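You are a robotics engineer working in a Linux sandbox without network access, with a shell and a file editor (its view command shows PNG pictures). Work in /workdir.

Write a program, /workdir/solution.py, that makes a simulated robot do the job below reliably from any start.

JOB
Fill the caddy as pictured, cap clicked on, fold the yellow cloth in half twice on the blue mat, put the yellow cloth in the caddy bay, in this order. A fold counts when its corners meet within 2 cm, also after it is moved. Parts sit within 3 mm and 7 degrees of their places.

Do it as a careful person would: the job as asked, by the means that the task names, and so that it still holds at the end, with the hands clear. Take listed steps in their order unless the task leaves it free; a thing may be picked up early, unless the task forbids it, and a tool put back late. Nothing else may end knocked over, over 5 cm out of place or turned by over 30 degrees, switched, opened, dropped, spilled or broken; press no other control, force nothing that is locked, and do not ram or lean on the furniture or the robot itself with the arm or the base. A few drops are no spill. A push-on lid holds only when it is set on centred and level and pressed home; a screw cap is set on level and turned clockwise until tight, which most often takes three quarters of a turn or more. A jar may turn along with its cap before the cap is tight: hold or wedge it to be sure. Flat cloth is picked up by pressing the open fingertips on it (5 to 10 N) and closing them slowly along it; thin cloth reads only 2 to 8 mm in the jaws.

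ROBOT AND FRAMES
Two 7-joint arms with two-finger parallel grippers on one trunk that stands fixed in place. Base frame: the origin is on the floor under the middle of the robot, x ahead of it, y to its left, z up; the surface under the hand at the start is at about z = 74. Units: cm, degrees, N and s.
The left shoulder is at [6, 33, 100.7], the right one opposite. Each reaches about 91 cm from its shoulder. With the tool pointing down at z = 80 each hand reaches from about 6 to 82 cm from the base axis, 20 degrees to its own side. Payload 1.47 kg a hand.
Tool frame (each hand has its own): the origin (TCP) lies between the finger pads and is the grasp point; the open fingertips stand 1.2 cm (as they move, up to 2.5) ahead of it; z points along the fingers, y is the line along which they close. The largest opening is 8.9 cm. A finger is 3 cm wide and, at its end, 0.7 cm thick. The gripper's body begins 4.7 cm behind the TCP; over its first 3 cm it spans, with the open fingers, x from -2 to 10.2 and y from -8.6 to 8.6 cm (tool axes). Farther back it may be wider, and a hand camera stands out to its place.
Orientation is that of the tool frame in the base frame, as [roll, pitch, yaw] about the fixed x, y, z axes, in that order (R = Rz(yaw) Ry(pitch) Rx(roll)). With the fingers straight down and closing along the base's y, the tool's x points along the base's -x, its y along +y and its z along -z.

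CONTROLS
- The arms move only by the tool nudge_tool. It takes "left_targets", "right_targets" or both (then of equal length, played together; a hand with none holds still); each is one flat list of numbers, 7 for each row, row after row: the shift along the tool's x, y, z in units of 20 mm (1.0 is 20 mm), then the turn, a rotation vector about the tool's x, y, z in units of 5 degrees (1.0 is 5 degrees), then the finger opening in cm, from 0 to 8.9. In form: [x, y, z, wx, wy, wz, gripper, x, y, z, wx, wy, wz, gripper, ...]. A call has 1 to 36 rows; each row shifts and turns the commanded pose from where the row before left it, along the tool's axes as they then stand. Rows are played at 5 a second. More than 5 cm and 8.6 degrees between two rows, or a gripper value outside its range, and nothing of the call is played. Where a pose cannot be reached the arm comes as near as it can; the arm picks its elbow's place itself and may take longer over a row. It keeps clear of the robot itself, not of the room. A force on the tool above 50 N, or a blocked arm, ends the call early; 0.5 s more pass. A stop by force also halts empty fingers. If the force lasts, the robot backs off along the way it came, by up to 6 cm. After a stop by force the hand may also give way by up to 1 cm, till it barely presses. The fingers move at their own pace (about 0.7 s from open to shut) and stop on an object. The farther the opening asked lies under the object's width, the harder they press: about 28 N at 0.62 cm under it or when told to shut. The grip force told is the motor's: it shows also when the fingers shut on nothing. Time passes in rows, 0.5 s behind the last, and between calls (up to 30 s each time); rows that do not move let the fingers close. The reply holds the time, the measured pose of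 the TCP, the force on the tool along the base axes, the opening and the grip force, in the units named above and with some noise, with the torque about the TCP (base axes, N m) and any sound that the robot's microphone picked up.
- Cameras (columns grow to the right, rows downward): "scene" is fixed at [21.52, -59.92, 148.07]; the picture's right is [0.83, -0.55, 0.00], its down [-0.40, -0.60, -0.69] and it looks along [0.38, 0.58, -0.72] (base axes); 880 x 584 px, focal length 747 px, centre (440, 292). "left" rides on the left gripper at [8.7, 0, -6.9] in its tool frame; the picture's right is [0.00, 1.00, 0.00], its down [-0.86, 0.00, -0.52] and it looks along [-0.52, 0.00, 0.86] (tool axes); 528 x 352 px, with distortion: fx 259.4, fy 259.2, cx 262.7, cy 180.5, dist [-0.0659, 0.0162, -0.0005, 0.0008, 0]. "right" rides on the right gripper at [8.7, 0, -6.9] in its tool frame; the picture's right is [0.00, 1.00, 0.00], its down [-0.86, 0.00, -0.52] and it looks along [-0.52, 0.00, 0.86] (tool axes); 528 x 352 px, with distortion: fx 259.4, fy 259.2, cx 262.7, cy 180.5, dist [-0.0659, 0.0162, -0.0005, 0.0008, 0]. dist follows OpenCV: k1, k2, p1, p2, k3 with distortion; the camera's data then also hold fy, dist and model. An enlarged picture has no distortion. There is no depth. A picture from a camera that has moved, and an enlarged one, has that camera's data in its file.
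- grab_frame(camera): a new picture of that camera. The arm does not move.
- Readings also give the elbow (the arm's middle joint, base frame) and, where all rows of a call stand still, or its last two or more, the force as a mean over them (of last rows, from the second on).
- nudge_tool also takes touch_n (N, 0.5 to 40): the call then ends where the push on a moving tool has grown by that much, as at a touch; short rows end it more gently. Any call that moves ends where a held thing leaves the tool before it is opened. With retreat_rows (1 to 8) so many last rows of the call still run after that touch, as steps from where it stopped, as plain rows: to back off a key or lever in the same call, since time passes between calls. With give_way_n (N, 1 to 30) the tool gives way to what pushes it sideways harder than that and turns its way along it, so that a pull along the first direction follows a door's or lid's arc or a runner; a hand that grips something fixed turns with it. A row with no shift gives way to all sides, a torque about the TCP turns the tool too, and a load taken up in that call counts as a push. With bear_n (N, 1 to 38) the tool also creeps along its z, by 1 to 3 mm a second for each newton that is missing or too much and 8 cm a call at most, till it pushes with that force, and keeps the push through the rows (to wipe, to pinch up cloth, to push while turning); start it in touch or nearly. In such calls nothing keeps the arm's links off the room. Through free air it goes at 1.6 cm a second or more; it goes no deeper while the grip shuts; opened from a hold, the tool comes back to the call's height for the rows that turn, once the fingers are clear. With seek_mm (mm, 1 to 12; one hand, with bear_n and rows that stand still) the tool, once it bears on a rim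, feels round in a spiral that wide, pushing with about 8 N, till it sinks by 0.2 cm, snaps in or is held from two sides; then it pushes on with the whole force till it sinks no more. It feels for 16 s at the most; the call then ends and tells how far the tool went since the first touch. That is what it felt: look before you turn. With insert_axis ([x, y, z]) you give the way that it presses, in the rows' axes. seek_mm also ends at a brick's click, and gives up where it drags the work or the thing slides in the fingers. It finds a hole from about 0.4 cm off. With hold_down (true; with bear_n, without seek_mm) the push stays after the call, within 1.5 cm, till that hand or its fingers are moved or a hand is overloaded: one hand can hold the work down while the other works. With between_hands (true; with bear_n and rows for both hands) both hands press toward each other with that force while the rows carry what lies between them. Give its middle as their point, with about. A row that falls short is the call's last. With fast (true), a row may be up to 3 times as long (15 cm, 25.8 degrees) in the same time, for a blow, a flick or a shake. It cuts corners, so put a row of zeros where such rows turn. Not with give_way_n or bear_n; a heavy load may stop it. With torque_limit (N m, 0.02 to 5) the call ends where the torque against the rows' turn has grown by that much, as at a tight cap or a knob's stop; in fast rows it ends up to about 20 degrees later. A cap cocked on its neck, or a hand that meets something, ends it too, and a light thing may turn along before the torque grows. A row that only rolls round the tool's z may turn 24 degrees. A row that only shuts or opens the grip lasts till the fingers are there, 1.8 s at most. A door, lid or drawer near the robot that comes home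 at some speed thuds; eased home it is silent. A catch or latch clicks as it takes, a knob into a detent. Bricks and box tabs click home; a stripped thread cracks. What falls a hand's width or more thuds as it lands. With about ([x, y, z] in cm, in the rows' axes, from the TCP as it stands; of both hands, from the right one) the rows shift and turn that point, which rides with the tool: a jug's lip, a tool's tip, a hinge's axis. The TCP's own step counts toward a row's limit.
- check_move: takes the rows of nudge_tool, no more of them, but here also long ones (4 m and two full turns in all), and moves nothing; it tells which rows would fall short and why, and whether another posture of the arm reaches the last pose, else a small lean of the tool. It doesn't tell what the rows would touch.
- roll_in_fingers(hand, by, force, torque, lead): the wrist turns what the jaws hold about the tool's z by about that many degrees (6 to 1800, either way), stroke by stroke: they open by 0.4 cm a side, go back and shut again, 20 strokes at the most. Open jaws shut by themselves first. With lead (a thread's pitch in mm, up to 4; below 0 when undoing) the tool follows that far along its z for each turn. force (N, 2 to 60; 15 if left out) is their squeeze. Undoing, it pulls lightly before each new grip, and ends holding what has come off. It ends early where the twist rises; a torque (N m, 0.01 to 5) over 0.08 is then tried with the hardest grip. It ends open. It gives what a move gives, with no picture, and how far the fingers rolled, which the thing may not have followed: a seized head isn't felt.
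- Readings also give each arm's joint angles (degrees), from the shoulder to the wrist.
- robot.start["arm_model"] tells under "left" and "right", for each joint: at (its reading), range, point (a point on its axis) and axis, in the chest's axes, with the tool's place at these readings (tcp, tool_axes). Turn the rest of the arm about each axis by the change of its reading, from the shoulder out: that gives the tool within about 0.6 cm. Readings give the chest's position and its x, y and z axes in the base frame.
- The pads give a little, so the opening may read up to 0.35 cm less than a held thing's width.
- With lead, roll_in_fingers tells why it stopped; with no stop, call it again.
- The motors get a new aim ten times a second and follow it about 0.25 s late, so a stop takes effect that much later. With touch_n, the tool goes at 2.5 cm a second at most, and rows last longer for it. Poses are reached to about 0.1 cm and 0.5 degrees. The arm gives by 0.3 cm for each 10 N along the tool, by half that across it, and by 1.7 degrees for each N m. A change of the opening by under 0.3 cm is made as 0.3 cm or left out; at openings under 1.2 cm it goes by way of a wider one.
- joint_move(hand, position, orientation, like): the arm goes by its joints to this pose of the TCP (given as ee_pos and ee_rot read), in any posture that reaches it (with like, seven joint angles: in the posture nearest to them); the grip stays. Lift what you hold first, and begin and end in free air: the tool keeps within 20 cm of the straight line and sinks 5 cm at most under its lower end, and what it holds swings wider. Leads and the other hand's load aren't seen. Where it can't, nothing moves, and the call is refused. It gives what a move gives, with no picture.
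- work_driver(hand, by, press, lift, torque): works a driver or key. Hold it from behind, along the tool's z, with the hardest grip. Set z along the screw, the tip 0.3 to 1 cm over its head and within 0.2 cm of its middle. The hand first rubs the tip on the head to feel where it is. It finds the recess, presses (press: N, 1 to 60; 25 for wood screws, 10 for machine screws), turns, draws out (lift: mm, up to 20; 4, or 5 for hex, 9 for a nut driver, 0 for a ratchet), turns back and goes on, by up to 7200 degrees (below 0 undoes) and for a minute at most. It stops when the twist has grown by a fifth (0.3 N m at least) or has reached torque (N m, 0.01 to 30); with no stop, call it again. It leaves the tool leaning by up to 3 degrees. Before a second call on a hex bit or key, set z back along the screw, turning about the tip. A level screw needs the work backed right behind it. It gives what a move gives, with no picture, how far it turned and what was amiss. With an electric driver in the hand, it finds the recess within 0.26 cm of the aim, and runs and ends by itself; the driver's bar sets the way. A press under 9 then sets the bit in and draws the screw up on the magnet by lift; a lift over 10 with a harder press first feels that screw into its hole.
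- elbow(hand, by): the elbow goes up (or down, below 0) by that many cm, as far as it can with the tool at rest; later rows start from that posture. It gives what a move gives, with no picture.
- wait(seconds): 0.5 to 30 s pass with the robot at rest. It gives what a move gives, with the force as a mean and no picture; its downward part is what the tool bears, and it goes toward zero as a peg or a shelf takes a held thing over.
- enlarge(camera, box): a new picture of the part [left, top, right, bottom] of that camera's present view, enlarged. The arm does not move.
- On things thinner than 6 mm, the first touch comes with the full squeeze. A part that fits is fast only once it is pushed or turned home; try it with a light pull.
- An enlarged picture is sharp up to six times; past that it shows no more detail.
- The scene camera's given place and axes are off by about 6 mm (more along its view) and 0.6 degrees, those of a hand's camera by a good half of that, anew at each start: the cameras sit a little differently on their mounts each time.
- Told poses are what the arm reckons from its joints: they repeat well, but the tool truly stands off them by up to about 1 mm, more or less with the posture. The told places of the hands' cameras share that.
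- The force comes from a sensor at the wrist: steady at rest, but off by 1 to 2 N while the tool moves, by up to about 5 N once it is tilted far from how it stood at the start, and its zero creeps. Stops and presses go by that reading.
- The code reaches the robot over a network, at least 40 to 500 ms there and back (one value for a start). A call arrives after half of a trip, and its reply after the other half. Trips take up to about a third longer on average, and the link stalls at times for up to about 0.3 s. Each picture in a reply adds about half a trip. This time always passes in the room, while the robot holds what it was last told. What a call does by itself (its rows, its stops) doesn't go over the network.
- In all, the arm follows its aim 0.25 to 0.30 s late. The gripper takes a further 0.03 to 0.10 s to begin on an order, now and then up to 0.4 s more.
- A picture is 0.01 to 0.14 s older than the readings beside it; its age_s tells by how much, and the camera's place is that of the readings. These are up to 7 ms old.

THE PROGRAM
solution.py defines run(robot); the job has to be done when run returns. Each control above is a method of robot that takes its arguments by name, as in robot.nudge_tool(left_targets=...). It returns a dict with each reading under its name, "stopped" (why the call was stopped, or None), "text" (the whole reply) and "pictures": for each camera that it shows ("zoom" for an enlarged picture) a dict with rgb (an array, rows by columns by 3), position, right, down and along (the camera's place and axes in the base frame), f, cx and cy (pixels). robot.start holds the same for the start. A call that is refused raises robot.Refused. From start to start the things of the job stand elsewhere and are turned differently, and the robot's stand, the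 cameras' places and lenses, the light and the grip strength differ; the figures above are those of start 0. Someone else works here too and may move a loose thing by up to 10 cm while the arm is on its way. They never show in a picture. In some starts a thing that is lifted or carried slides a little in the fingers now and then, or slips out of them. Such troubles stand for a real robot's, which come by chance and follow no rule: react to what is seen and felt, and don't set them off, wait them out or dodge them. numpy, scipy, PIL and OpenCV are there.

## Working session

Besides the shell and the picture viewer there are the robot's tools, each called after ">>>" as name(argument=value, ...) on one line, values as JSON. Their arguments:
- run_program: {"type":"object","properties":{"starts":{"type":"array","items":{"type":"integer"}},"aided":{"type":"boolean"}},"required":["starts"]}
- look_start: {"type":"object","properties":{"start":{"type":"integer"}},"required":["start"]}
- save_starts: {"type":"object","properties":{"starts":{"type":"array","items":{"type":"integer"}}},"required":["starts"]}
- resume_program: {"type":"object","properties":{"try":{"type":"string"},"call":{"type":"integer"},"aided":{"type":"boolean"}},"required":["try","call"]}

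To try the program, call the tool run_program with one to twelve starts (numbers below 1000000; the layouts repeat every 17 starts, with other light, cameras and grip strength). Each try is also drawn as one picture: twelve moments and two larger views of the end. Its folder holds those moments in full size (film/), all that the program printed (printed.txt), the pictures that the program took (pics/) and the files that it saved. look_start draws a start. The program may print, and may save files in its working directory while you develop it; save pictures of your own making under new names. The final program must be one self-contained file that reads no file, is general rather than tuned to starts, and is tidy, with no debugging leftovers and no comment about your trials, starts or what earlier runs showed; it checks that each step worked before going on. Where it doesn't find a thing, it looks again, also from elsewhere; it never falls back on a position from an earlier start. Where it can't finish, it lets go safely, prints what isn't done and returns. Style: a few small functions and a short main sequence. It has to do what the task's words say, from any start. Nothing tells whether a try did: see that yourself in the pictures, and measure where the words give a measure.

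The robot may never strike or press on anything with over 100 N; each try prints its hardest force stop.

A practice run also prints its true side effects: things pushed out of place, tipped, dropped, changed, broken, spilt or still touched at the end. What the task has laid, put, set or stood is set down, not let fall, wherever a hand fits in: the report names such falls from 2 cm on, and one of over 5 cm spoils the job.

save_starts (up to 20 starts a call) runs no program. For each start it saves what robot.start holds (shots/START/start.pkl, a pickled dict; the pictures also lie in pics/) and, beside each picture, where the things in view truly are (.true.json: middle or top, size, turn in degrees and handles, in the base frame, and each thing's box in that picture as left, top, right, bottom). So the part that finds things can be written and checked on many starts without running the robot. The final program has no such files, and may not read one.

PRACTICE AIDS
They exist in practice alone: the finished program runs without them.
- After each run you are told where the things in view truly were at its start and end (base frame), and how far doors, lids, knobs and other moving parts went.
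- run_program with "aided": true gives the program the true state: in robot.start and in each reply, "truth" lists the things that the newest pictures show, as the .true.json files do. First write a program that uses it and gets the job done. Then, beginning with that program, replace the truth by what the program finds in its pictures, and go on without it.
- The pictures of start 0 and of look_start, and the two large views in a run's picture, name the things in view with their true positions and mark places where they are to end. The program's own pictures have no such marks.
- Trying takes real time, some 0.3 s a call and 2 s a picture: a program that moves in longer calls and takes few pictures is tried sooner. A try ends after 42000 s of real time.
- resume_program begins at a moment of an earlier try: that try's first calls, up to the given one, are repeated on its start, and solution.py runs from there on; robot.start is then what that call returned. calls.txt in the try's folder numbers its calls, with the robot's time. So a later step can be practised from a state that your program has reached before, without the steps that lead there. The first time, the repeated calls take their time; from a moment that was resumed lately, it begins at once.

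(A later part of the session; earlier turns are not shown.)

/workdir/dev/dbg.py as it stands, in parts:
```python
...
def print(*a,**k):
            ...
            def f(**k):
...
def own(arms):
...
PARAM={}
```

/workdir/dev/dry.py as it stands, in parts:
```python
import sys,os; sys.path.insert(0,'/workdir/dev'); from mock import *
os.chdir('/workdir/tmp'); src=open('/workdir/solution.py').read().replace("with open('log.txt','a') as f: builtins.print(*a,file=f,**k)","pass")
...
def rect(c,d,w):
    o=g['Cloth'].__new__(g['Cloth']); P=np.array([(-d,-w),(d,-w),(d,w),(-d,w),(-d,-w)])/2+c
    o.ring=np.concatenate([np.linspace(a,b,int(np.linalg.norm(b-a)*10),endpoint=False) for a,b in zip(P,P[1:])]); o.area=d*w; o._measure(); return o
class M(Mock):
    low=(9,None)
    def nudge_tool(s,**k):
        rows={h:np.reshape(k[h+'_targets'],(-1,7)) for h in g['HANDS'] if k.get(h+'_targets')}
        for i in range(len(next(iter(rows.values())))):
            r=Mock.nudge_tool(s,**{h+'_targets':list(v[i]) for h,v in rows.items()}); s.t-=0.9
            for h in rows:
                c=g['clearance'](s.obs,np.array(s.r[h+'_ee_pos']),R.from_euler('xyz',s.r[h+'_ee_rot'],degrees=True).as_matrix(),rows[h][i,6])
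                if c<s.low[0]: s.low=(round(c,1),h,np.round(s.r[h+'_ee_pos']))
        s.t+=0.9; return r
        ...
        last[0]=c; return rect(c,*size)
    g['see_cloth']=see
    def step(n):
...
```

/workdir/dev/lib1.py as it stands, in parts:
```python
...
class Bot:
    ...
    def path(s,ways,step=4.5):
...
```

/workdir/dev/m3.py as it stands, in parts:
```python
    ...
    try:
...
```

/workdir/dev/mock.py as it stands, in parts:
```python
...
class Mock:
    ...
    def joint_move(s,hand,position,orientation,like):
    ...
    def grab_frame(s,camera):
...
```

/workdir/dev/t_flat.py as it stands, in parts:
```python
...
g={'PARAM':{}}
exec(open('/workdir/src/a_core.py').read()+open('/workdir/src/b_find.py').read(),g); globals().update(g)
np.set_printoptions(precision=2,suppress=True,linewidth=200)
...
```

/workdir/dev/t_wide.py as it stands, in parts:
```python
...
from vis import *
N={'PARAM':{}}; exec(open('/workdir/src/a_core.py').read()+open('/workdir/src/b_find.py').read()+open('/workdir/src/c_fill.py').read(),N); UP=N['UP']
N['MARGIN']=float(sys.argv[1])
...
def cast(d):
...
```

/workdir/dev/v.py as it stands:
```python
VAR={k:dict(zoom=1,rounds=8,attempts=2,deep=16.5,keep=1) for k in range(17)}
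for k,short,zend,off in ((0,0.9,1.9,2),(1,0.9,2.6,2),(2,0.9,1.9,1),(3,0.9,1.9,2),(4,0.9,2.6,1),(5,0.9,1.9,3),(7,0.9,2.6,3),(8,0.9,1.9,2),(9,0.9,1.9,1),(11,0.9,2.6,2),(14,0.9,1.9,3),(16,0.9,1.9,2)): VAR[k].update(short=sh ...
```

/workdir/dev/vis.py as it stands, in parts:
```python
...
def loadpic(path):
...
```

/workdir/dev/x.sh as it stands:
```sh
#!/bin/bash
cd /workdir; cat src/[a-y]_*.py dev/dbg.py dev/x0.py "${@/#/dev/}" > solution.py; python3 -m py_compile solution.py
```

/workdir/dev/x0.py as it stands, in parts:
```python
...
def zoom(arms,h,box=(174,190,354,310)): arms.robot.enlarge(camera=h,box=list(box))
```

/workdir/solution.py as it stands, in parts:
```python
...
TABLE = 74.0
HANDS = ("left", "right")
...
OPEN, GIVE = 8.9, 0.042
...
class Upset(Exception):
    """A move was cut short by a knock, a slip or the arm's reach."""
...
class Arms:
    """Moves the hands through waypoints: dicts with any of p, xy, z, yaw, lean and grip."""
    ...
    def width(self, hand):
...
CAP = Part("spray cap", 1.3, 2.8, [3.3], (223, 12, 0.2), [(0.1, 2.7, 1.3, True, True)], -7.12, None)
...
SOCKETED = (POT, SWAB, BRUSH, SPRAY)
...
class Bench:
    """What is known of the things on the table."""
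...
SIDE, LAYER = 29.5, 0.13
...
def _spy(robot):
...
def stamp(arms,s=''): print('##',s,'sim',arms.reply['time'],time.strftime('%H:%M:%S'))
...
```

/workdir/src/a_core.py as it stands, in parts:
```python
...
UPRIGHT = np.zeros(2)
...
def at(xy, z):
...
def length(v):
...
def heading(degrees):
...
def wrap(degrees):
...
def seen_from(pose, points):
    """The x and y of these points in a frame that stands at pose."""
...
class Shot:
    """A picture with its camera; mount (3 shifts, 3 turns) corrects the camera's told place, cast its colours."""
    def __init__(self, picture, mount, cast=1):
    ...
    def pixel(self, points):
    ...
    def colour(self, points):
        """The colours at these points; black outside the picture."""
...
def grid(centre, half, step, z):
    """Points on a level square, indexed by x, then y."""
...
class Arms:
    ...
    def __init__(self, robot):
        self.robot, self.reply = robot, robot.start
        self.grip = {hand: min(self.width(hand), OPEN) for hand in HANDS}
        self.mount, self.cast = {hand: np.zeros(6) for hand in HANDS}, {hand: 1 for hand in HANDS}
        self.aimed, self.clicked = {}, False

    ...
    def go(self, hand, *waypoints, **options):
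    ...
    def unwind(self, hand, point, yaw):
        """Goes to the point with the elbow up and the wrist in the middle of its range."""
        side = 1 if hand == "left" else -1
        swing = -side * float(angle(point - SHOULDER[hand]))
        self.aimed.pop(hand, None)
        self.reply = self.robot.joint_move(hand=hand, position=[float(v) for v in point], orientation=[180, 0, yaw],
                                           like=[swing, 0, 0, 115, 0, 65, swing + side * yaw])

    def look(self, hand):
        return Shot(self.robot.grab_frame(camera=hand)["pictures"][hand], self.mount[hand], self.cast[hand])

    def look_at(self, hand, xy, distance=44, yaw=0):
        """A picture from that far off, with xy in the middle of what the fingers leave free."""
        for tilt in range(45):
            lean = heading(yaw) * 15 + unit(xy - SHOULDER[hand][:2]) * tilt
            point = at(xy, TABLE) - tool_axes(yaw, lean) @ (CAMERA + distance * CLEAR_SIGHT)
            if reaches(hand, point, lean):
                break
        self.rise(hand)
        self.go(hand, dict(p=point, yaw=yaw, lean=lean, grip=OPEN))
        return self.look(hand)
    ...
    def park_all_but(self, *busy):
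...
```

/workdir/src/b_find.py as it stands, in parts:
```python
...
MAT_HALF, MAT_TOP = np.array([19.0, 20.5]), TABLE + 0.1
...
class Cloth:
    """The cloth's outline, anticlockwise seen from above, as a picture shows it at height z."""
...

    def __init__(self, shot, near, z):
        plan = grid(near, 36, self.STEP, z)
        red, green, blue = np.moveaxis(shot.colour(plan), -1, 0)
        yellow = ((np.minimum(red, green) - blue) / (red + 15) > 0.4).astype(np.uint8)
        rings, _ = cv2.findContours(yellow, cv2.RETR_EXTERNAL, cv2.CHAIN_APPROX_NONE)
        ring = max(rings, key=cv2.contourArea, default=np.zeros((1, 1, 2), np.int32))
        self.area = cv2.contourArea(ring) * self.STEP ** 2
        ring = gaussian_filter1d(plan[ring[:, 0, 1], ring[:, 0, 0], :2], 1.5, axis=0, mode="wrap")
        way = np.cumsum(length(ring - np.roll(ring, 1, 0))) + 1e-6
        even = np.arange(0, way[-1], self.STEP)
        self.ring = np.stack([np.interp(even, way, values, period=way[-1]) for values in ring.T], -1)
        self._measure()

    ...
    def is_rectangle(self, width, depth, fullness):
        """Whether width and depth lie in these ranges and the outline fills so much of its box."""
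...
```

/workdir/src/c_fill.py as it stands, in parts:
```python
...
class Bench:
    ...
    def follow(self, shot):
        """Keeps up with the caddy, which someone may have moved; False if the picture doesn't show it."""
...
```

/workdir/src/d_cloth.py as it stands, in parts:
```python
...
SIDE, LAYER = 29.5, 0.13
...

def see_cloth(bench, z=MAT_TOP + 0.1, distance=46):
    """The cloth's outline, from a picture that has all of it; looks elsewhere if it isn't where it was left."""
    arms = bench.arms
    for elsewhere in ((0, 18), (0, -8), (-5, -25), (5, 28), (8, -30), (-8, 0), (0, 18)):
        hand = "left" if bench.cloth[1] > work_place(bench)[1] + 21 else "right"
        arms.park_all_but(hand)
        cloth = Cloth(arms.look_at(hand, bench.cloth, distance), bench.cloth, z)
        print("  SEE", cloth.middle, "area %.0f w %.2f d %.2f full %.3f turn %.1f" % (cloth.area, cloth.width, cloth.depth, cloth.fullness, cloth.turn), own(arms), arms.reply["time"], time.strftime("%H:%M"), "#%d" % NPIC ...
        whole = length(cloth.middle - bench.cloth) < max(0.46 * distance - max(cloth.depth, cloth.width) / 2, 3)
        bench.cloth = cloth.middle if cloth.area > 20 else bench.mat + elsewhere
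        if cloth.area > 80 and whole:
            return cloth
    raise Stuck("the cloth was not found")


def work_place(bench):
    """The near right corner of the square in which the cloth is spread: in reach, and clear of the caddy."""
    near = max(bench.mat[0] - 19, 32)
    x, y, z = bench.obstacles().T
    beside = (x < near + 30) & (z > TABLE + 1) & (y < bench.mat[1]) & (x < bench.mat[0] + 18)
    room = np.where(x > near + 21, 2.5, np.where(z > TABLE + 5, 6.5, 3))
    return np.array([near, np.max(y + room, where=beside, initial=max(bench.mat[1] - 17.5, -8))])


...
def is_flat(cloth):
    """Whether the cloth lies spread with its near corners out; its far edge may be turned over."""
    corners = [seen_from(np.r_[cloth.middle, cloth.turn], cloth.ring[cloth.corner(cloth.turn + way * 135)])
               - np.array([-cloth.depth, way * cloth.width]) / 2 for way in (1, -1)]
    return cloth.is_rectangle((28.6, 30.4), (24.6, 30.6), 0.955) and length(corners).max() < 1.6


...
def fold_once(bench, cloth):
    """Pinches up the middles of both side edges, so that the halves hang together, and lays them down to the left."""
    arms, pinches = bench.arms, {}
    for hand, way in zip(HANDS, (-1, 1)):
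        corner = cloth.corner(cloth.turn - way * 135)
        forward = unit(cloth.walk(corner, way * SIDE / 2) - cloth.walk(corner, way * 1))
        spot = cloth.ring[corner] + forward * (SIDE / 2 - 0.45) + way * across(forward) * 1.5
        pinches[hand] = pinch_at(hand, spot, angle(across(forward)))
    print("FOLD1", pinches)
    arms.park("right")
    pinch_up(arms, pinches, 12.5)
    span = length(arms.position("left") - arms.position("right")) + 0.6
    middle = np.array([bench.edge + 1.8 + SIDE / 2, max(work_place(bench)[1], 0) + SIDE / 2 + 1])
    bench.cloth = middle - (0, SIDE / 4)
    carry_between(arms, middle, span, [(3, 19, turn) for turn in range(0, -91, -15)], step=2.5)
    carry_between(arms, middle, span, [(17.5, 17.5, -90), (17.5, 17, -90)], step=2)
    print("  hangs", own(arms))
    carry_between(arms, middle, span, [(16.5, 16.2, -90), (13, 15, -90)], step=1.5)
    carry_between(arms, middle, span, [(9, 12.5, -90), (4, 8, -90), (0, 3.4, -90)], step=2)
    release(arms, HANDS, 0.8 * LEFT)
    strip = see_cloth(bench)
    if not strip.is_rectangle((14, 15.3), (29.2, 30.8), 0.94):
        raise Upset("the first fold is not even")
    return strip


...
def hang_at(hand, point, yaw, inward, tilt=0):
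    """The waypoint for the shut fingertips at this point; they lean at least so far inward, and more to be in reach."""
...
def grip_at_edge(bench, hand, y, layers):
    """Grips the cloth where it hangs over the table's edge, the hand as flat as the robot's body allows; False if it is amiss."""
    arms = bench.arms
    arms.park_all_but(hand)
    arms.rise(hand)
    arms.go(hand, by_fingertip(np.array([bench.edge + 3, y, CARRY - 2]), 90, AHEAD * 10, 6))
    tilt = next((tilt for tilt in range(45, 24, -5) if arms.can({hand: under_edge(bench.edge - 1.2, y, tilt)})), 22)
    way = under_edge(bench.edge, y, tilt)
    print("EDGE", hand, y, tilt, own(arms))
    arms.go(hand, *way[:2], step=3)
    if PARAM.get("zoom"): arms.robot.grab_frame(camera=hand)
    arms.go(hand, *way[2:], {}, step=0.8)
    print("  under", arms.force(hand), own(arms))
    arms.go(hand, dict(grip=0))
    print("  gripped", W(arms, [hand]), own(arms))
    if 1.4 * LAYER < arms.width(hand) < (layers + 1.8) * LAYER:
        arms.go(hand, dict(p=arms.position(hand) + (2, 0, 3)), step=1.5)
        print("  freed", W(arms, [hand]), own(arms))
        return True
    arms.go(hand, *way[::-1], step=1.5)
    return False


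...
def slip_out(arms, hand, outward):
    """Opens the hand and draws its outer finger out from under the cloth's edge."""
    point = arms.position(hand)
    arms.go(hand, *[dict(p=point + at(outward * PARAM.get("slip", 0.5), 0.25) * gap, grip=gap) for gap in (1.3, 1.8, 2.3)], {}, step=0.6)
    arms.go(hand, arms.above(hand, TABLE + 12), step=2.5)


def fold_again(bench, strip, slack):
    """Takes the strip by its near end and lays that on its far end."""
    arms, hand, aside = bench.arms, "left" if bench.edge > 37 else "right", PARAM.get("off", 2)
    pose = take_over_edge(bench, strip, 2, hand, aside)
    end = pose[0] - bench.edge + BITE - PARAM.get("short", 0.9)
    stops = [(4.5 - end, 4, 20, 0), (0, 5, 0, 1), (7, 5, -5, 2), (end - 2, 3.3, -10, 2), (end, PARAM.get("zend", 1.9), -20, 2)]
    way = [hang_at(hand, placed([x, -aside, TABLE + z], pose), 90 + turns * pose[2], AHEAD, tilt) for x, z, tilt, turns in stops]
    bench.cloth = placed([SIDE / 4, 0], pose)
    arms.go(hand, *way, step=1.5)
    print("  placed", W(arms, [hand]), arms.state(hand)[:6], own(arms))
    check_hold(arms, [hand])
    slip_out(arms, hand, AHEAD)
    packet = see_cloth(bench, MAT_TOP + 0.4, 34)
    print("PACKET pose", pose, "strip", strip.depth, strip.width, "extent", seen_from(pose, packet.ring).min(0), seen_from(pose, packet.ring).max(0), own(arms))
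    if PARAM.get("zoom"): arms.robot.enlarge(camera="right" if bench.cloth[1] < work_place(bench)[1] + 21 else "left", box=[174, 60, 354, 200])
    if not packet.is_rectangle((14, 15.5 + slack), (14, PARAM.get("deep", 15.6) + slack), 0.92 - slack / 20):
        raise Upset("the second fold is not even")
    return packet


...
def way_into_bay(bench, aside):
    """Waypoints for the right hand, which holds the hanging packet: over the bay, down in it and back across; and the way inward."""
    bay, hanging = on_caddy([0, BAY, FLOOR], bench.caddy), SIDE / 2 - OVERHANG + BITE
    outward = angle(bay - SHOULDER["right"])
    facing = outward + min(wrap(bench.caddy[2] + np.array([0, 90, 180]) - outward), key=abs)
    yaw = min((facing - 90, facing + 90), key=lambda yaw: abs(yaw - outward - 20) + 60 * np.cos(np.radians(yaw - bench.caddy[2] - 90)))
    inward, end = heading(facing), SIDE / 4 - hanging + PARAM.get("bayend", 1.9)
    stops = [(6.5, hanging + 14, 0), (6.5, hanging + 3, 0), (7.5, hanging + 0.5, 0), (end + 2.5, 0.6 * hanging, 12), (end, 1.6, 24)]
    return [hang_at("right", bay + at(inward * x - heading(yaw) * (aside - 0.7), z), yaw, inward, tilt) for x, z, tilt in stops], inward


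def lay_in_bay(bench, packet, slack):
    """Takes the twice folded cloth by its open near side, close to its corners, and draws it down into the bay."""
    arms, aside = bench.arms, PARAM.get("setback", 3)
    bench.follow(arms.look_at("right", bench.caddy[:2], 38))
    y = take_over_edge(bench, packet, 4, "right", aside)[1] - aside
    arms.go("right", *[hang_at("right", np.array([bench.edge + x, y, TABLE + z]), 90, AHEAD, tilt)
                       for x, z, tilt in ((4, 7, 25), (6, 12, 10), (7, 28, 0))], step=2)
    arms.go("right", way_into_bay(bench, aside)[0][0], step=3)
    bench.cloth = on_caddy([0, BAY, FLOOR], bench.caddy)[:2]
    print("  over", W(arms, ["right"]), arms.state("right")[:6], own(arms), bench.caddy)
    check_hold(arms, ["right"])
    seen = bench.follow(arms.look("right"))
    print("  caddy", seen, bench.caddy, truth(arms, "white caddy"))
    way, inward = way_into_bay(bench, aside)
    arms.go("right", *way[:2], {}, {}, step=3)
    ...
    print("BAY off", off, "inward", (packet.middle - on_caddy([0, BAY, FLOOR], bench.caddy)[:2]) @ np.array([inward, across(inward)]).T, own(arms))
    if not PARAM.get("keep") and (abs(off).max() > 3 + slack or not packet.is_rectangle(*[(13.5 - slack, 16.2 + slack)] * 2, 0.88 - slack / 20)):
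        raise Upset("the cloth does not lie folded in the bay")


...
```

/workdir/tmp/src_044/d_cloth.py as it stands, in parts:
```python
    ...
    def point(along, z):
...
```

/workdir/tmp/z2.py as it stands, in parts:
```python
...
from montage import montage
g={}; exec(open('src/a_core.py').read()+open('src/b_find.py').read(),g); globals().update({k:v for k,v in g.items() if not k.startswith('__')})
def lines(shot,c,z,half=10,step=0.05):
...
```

View /workdir/tmp/m.png

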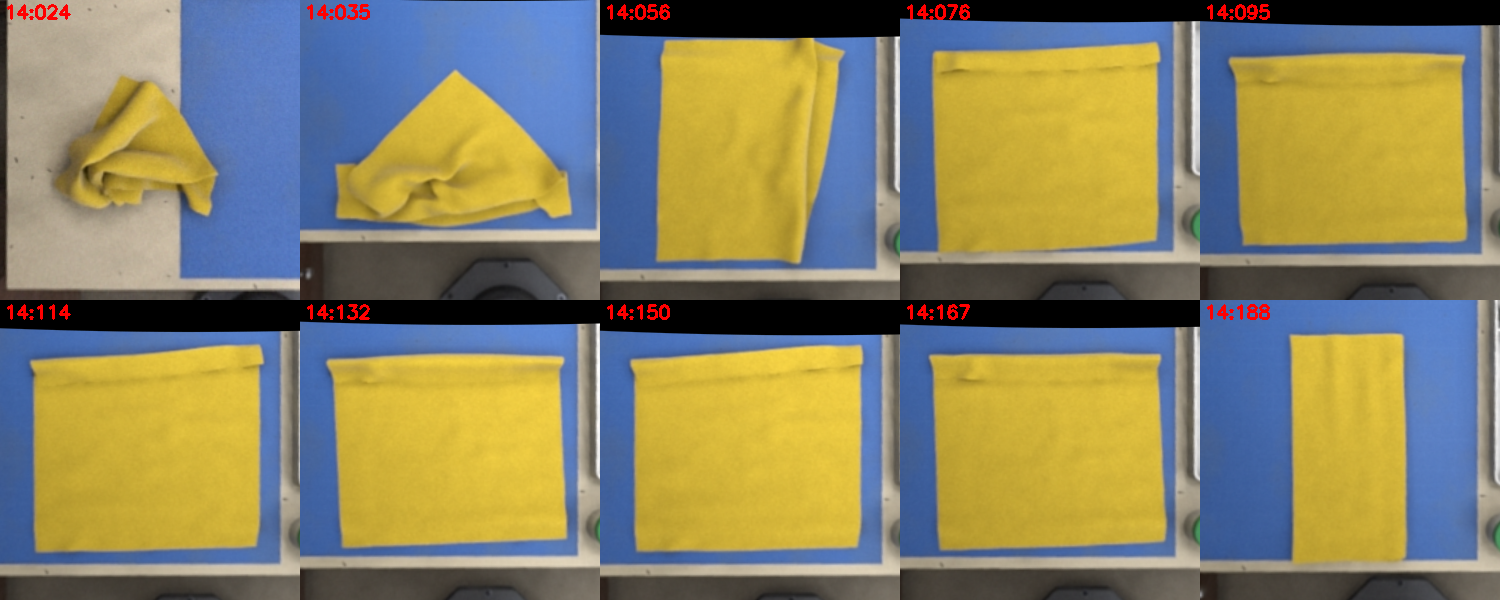

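```bash
cd /workdir; python3 - <<'E'
import re
def sub(f,a,b):
    s=open(f).read(); assert s.count(a)==1,(f,a,s.count(a)); open(f,'w').write(s.replace(a,b))
A,B,C,D='src/a_core.py','src/b_find.py','src/c_fill.py','src/d_cloth.py'
sub(A,'''        self.reply = self.robot.joint_move(hand=hand, position=[float(v) for v in point], orientation=[180, 0, yaw],
                                           like=[swing, 0, 0, 115, 0, 65, swing + side * yaw])

    def look(self, hand):
        return Shot(self.robot.grab_frame(camera=hand)["pictures"][hand], self.mount[hand], self.cast[hand])
''','''        try:
            self.reply = self.robot.joint_move(hand=hand, position=[float(v) for v in point], orientation=[180, 0, yaw],
                                               like=[swing, 0, 0, 115, 0, 65, swing + side * yaw])
        except self.robot.Refused:
            self.go(hand, dict(p=point, yaw=yaw, lean=UPRIGHT))

    def look(self, hand):
        return Shot(self.robot.grab_frame(camera=hand)["pictures"][hand], self.mount[hand], self.cast[hand])

    def enlarge(self, hand, shot, points):
        """An enlarged picture of these points, which the hand's last picture shows."""
        pixels = np.clip(shot.pixel(points.reshape(-1, 3)), 0, shot.rgb.shape[1::-1])
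        box = [int(number) for number in (*pixels.min(0), *pixels.max(0))]
        return Shot(self.robot.enlarge(camera=hand, box=box)["pictures"]["zoom"], self.mount[hand], self.cast[hand])
''')
sub(B,'''    def __init__(self, shot, near, z):
        plan = grid''','''    def __init__(self, shot, near, z):
        self.shot, self.z = shot, z
        plan = grid''')
open(B,'a').write('''
    def fringe(self, shot):
        """How far inside the outline the edges of the upper layers lie, as an enlarged picture shows them."""
        plan = grid(self.middle, 10, 0.05, self.z)
        grey, steps = np.log(shot.colour(plan)[..., :2].sum(-1) + 20), 0
        for turn in np.arange(0, 180, 7.5):
            along, aside = np.moveaxis(seen_from(np.array([0, 0, turn]), grid((0, 0), 24, 1, 0)), -1, 0)
            line = np.exp(-along ** 2 / 200) * aside * (8 * np.exp(-aside ** 2 / 3) - np.exp(-aside ** 2 / 12))
            steps = np.maximum(steps, abs(cv2.filter2D(grey, -1, 2 * line / abs(line).sum())))
        ring = self.ring.astype(np.float32)
        return max((cv2.pointPolygonTest(ring, point[:2], True) for point in plan[steps > 0.045][::3]), default=0)
''')
sub(D,'''def see_cloth(bench, z=MAT_TOP + 0.1, distance=46):''','''def watching_hand(bench):
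    return "left" if bench.cloth[1] > work_place(bench)[1] + 23 else "right"


def see_cloth(bench, z=MAT_TOP + 0.1, distance=46):''')
sub(D,'''        hand = "left" if bench.cloth[1] > work_place(bench)[1] + 21 else "right"
        arms.park_all_but(hand)
        cloth = Cloth(arms.look_at(hand, bench.cloth, distance), bench.cloth, z)
''','''        hand = watching_hand(bench)
        arms.park_all_but(hand)
        cloth = Cloth(arms.look_at(hand, bench.cloth, distance), bench.cloth, z)
''')
E
grep -n "shot.colour\|Shot(" src/*.py | head -30
```

```text
src/a_core.py:259:        return Shot(self.robot.grab_frame(camera=hand)["pictures"][hand], self.mount[hand], self.cast[hand])
src/a_core.py:265:        return Shot(self.robot.enlarge(camera=hand, box=box)["pictures"]["zoom"], self.mount[hand], self.cast[hand])
src/b_find.py:63:    greys = [np.log(shot.colour(plan).min(-1) + 20) for shot in shots]
src/b_find.py:81:    grey = shot.colour(probes).min(-1)
src/b_find.py:136:        blue |= has_colour(shot.colour(plan), *MAT_BLUE)
src/b_find.py:146:    grey = np.log(shot.colour(plan).mean(-1) + 20)
src/b_find.py:176:    return length(np.log(shot.colour(points + aside) + 20) - np.log(shot.colour(points - aside) + 20))
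src/b_find.py:183:    share = np.mean([has_colour(shot.colour(feet[:, None] + model[3] @ part_frames(shot, feet, axes)), *part.colour)
src/b_find.py:221:        red, green, blue = np.moveaxis(shot.colour(plan), -1, 0)
src/b_find.py:265:        grey, steps = np.log(shot.colour(plan)[..., :2].sum(-1) + 20), 0
src/c_fill.py:15:        shots = [Shot(arms.robot.start["pictures"][hand], np.zeros(6)) for hand in HANDS]
src/c_fill.py:47:                white = np.median([shot.colour(on_caddy(grid((0, BAY), 6, 1, FLOOR), self.caddy)) for shot in near], (0, 1, 2))
src/c_fill.py:197:    end, side = shot.colour(middle + np.array([axis * half + UP * 0.3, facing * CAP.radius])).sum(1)
```

```bash
cd /workdir; cat > dev/ed.py <<'E'
A,B,C,D,M='/workdir/src/a_core.py','/workdir/src/b_find.py','/workdir/src/c_fill.py','/workdir/src/d_cloth.py','/workdir/src/z_main.py'
def sub(f,a,b):
    s=open(f).read(); assert s.count(a)==1,(f,a,s.count(a)); open(f,'w').write(s.replace(a,b))
E
python3 - <<'E'
import sys; sys.path.insert(0,'/workdir/dev'); from ed import *
sub(A,'''    def look(self, hand):
        return Shot''','''    def look(self, hand):
        self.watching = hand
        return Shot''')
sub(A,'''    def enlarge(self, hand, shot, points):
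        """An enlarged picture of these points, which the hand's last picture shows."""
        pixels =''','''    def enlarge(self, shot, points):
        """An enlarged picture of these points in the last shot."""
        hand, pixels = self.watching,''')
sub(A,"self.aimed, self.clicked = {}, False","self.aimed, self.clicked, self.watching = {}, False, None")
sub(D,'''def watching_hand(bench):
    return "left" if bench.cloth[1] > work_place(bench)[1] + 23 else "right"


''','')
sub(D,"hand = watching_hand(bench)",'hand = "left" if bench.cloth[1] > work_place(bench)[1] + 21 else "right"')
sub(D,'''def work_place(bench):''','''def is_even(bench, packet, fringe):
    """Whether the upper layers of the folded cloth, just seen, end within so much of its outline."""
    measured = packet.fringe(bench.arms.enlarge(packet.shot, grid(packet.middle, 10.5, 21, packet.z)))
    print("  fringe %.2f" % measured, own(bench.arms))
    return measured < fringe


def work_place(bench):''')
sub(D,"cloth.is_rectangle((28.6, 30.4), (24.6, 30.6), 0.955) and length(corners).max() < 1.6","cloth.is_rectangle((28.6, 30.6), (24.3, 30.6), 0.935) and length(corners).max() < 1.7")
sub(D,"forward * (SIDE / 2 - 0.45)","forward * (SIDE / 2 - 0.37 - 0.15 * way)")
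sub(D,'''PARAM.get("off", 2)''','2.5')
sub(D,'''PARAM.get("short", 0.9)''','0.85')
sub(D,'''PARAM.get("zend", 1.9)''','2.1')
sub(D,'''    if PARAM.get("zoom"): arms.robot.enlarge(camera="right" if bench.cloth[1] < work_place(bench)[1] + 21 else "left", box=[174, 60, 354, 200])
    if not packet.is_rectangle((14, 15.5 + slack), (14, PARAM.get("deep", 15.6) + slack), 0.92 - slack / 20):
''','''    overshoot = -seen_from(pose, packet.ring)[:, 0].min()
    if overshoot > 0.3 + slack or not (packet.is_rectangle(*[(14, 15.6 + slack)] * 2, 0.92 - slack / 20) and is_even(bench, packet, 1.35 + slack)):
''')
sub(D,'''    facing = outward + min(wrap(bench.caddy[2] + np.array([0, 90, 180]) - outward), key=abs)
    yaw = min((facing - 90, facing + 90), key=lambda yaw: abs(yaw - outward - 20) + 60 * np.cos(np.radians(yaw - bench.caddy[2] - 90)))
    inward, end = heading(facing), SIDE / 4 - hanging + PARAM.get("bayend", 1.9)
    stops = [(6.5, hanging + 14, 0), (6.5, hanging + 3, 0), (7.5, hanging + 0.5, 0), (end + 2.5, 0.6 * hanging, 12), (end, 1.6, 24)]
    return [hang_at("right", bay + at(inward * x - heading(yaw) * (aside - 0.7), z), yaw, inward, tilt) for x, z, tilt in stops], inward
''','''    yaw = outward + 55 + min(wrap(bench.caddy[2] + np.array([0, 90, 180]) - outward + 35), key=abs)
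    inward, end = heading(yaw - 90), SIDE / 4 - hanging + 1.5
    stops = [(6.1, hanging + 14, 0), (6.1, hanging + 3, 0), (7.1, hanging + 0.5, 0), (end + 2.5, 0.6 * hanging, 12), (end, 1.6, 24)]
    return [hang_at("right", bay + at(inward * x - heading(yaw) * (aside - 0.7), z), yaw, inward, tilt) for x, z, tilt in stops], inward
''')
sub(D,'''PARAM.get("setback", 3)''','3')
sub(D,'''PARAM.get("slip", 0.5)''','0.5')
sub(D,'''    bench.follow(arms.look("right"))
    off =''','''    bench.follow(packet.shot)
    off =''')
sub(D,'''    if not PARAM.get("keep") and (abs(off).max() > 3 + slack or not packet.is_rectangle(*[(13.5 - slack, 16.2 + slack)] * 2, 0.88 - slack / 20)):''',
'''    if abs(off).max() > 2.5 + slack or not (packet.is_rectangle(*[(13.5 - slack, 16.2 + slack)] * 2, 0.88 - slack / 20) and is_even(bench, packet, 1.6 + slack)):''')
sub(D,'''    if PARAM.get("zoom"): arms.robot.grab_frame(camera=hand)
''','')
E
cat > tmp/z3.py <<'E'
import sys,glob,re,time; sys.path.insert(0,'/workdir'); sys.path.insert(0,'/workdir/dev')
from vis import *
g={}; exec(open('src/a_core.py').read()+open('src/b_find.py').read(),g); globals().update({k:v for k,v in g.items() if not k.startswith('__')})
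for s in (0,1,2,3,4,5,7,8,9,11,14,16):
    d=f'/workdir/runs/045_start{s}'; f=glob.glob(d+'/pics/*zoom.png')[0]; log=open(d+'/log.txt').read()
    L=log.split('\n'); i=[k for k,l in enumerate(L) if l.startswith('PACKET')][0]
    c=np.array(re.findall(r'SEE \[\s*(\S+)\s+(\S+?)\s*\]',L[i-1])[0],float)
    w=[x for x in sorted(glob.glob(d+'/pics/*.png')) if x<f and x.endswith(('left.png','right.png'))][-1]
    cl=Cloth(Shot(loadpic(w[:-4]),np.zeros(6)),c,74.5); t=time.time()
    z=loadpic(f[:-4]); z['rgb']=np.pad(z['rgb'],((40,0),(0,0),(0,0)),mode='edge'); z['cy']+=40
    print(s,L[i].split('|')[2],round(cl.fringe(Shot(z,np.zeros(6))),2),round(time.time()-t,2))
E
python3 tmp/z3.py; dev/x.sh v.py m3.py; sed -i 's/def nudge_tool(s,\*\*k):/def nudge_tool(s,**k):/' dev/dry.py; grep -n "is_even" dev/dry.py || sed -i "s/    g\['see_cloth'\]=see/    g['see_cloth']=see; g['is_even']=lambda *a:True/; s/o.area=d\*w;/o.area=d*w; o.shot=None;/" dev/dry.py; python3 dev/dry.py 2>&1 | tail -90
```

```text
0  gap 2.0/2.1 1.43 0.26
1  gap 0.8/0.8 0.77 0.21
2  gap 1.5/1.8 1.26 0.21
3  gap 0.7/0.8 0.66 0.21
4  gap 0.8/1.0 0.67 0.21
5  gap 1.1/1.3 0.75 0.22
7  gap 1.0/1.1 0.89 0.21
8  gap 6.0/6.1 4.18 0.21
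9  gap 1.2/1.6 0.93 0.21
11  gap 0.7/1.2 0.77 0.22
14  gap 0.9/1.0 0.77 0.22
16  gap 0.8/1.2 0.6 0.21
layout 0 [36.2  7.6] caddy yaw 7.0
    spread clearance (1.3, 'right', array([40.,  9., 77.]))
    spread clearance (1.3, 'right', array([62.,  9., 78.]))
    bay clearance (1.0, 'right', array([ 50., -16.,  79.]))
   t 203
    fetch clearance (0.8, 'right', array([63., -8., 77.]))
layout 1 [32.   4.3] caddy yaw 175.0
    bay clearance (1.0, 'right', array([ 45., -11.,  79.]))
   t 200
    fetch clearance (1.0, 'right', array([46., -4., 77.]))
layout 2 [41.2 -8. ] caddy yaw 90.0
    bay clearance (0.5, 'right', array([ 72., -20.,  79.]))
   t 205
    fetch clearance (1.1, 'right', array([ 69., -22.,  77.]))
layout 3 [32. -4.] caddy yaw -88.0
    bay clearance (1.0, 'right', array([ 38., -22.,  79.]))
   t 198
    fetch clearance (1.3, 'right', array([ 38., -25.,  77.]))
layout 4 [41.2 -8. ] caddy yaw 97.0
    bay clearance (1.0, 'right', array([ 65., -22.,  79.]))
   t 205
    fetch clearance (0.2, 'right', array([ 74., -33.,  77.]))
layout 5 [41.2  1. ] caddy yaw -93.0
    bay clearance (1.0, 'right', array([ 55., -15.,  79.]))
   t 205
    fetch clearance (0.7, 'right', array([ 55., -18.,  78.]))
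layout 6 [41.2 -2.8] caddy yaw -169.0
    bay clearance (1.0, 'right', array([ 60., -20.,  79.]))
   t 206
    fetch clearance (0.2, 'right', array([ 60., -21.,  78.]))
layout 7 [36.2 -4. ] caddy yaw 90.0
    bay clearance (1.0, 'right', array([ 59., -17.,  79.]))
   t 198
    fetch clearance (1.1, 'right', array([ 67., -19.,  78.]))
layout 8 [51.2 -0.7] caddy yaw -172.0
    bay clearance (1.0, 'right', array([ 68., -17.,  79.]))
   t 208
    fetch clearance (0.1, 'right', array([68., -9., 77.]))
layout 9 [32.   7.3] caddy yaw 176.0
    bay clearance (1.0, 'right', array([47., -8., 79.]))
   t 200
    fetch clearance (1.2, 'left', array([48., -1., 77.]))
layout 10 [36.2  1. ] caddy yaw -90.0
    spread clearance (1.3, 'right', array([63.,  2., 78.]))
    spread clearance (1.3, 'right', array([63.,  2., 78.]))
    bay clearance (1.0, 'right', array([ 50., -16.,  79.]))
   t 199
    fetch clearance (1.1, 'right', array([50., -8., 77.]))
layout 11 [51.2 -8. ] caddy yaw -90.0
    bay clearance (1.0, 'right', array([ 65., -31.,  79.]))
   t 210
    fetch clearance (1.1, 'right', array([ 65., -33.,  78.]))
layout 12 [41.2  4. ] caddy yaw -14.0
    spread clearance (0.5, 'right', array([67.,  5., 78.]))
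    spread clearance (0.5, 'right', array([67.,  5., 78.]))
    fold1 clearance (1.2, 'right', array([57.,  5., 77.]))
    bay clearance (1.0, 'right', array([ 56., -19.,  79.]))
   t 207
    fetch clearance (0.0, 'right', array([ 69., -24.,  77.]))
layout 13 [41.2 -0.6] caddy yaw -175.0
    bay clearance (1.0, 'right', array([ 59., -16.,  79.]))
   t 205
    fetch clearance (0.2, 'right', array([ 59., -18.,  78.]))
layout 14 [51.2 -4. ] caddy yaw -90.0
    bay clearance (1.0, 'right', array([ 65., -21.,  79.]))
   t 209
    fetch clearance (1.1, 'right', array([ 65., -23.,  78.]))
layout 15 [41.2  2.5] caddy yaw 13.0
    bay clearance (1.0, 'right', array([ 61., -22.,  79.]))
   t 207
    fetch clearance (0.0, 'right', array([ 60., -23.,  77.]))
layout 16 [41.2 11.8] caddy yaw -1.0
    spread clearance (0.5, 'right', array([66., 13., 78.]))
    spread clearance (0.5, 'right', array([66., 13., 78.]))
    fold1 clearance (0.9, 'right', array([57., 14., 77.]))
    bay clearance (1.0, 'right', array([ 60., -12.,  79.]))
   t 211
    fetch clearance (1.0, 'right', array([ 61., -15.,  77.]))
```

```bash
cd /workdir; cat > src/z_main.py <<'E'


# ---------------------------------------------------------------- the job

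def clear_hands(arms):
    """Lowers whatever a hand still holds till it bears, lets go and parks both hands."""
    for hand in HANDS:
        if arms.width(hand) > arms.grip[hand] + 1.4 * LAYER:
            arms.go(hand, dict(z=TABLE + 3), step=1.5, touch_n=3)
            arms.go(hand, dict(grip=min(arms.width(hand) + 2, OPEN)), {})
    arms.park_all_but()


def run(robot):
    arms = Arms(robot)
    undone = ["filling the caddy", "folding the cloth twice and laying it in the bay"]
    try:
        bench = Bench(arms)
        for step in (fill_caddy, fold_and_stow):
            step(bench)
            undone.pop(0)
    except (Stuck, Upset, robot.Refused) as trouble:
        print(f"Not done: {'; '.join(undone)} ({trouble})")
    try:
        clear_hands(arms)
    except (Upset, robot.Refused) as trouble:
        print(f"The hands may not be clear ({trouble})")
E
cat > dev/m5.py <<'E'
MATS={(55,13,56,-10):0,(50,8,52,-12):1,(60,8,72,-27):2,(45,13,48,-19):3,(60,8,64,-29):4,(60,18,65,-13):5,(60,8,67,-20):6,(55,13,58,-24):7,(70,3,74,-17):8,(50,13,54,-9):9,(55,18,60,-13):10,(70,3,75,-28):11,(60,8,63,-15):12,(60,8,66,-17):13,(70,13,75,-18):14,(60,13,66,-15):15,(60,18,67,-6):16}
def layout(bench): return MATS[min(MATS,key=lambda k:length(np.array(k)-np.r_[bench.mat,bench.caddy[:2]]))]
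def _once(name):
    real=globals()[name]
    def f(*a):
        r=real(*a)
        if PARAM.get('redo')==name: PARAM['redo']=None; raise Upset('forced after '+name)
        return r
    globals()[name]=f
for _n in ('fold_once','fold_again','lay_in_bay'): _once(_n)
_run,_fill,_stow=run,fill_caddy,fold_and_stow
def fill_caddy(bench):
    k=layout(bench); PARAM.update(VAR.get(k,{})); print('LAYOUT',k,PARAM,'edge',bench.edge); stamp(bench.arms)
    if PARAM.get('nofill'): bench.loose={}; bench.seated=[*SOCKETED,CAP]
    else: _fill(bench); print('FILLED'); stamp(bench.arms)
def fold_and_stow(bench): _stow(bench); print('DONE',own(bench.arms)); stamp(bench.arms)
def run(robot): _run(_spy(robot))
E
cat > dev/v.py <<'E'
VAR={k:dict(rounds=12,attempts=3) for k in range(17)}
for k,r in ((6,'fold_once'),(10,'fold_again'),(12,'lay_in_bay'),(13,'fold_again'),(15,'lay_in_bay'),(16,'fold_once')): VAR[k]['redo']=r
E
sed -i 's/src\/\[a-y\]_\*.py/src\/[a-z]_*.py/' dev/x.sh; dev/x.sh v.py m5.py; python3 -m pyflakes solution.py 2>&1 | head
```

```text
python3.13: No module named pyflakes
```

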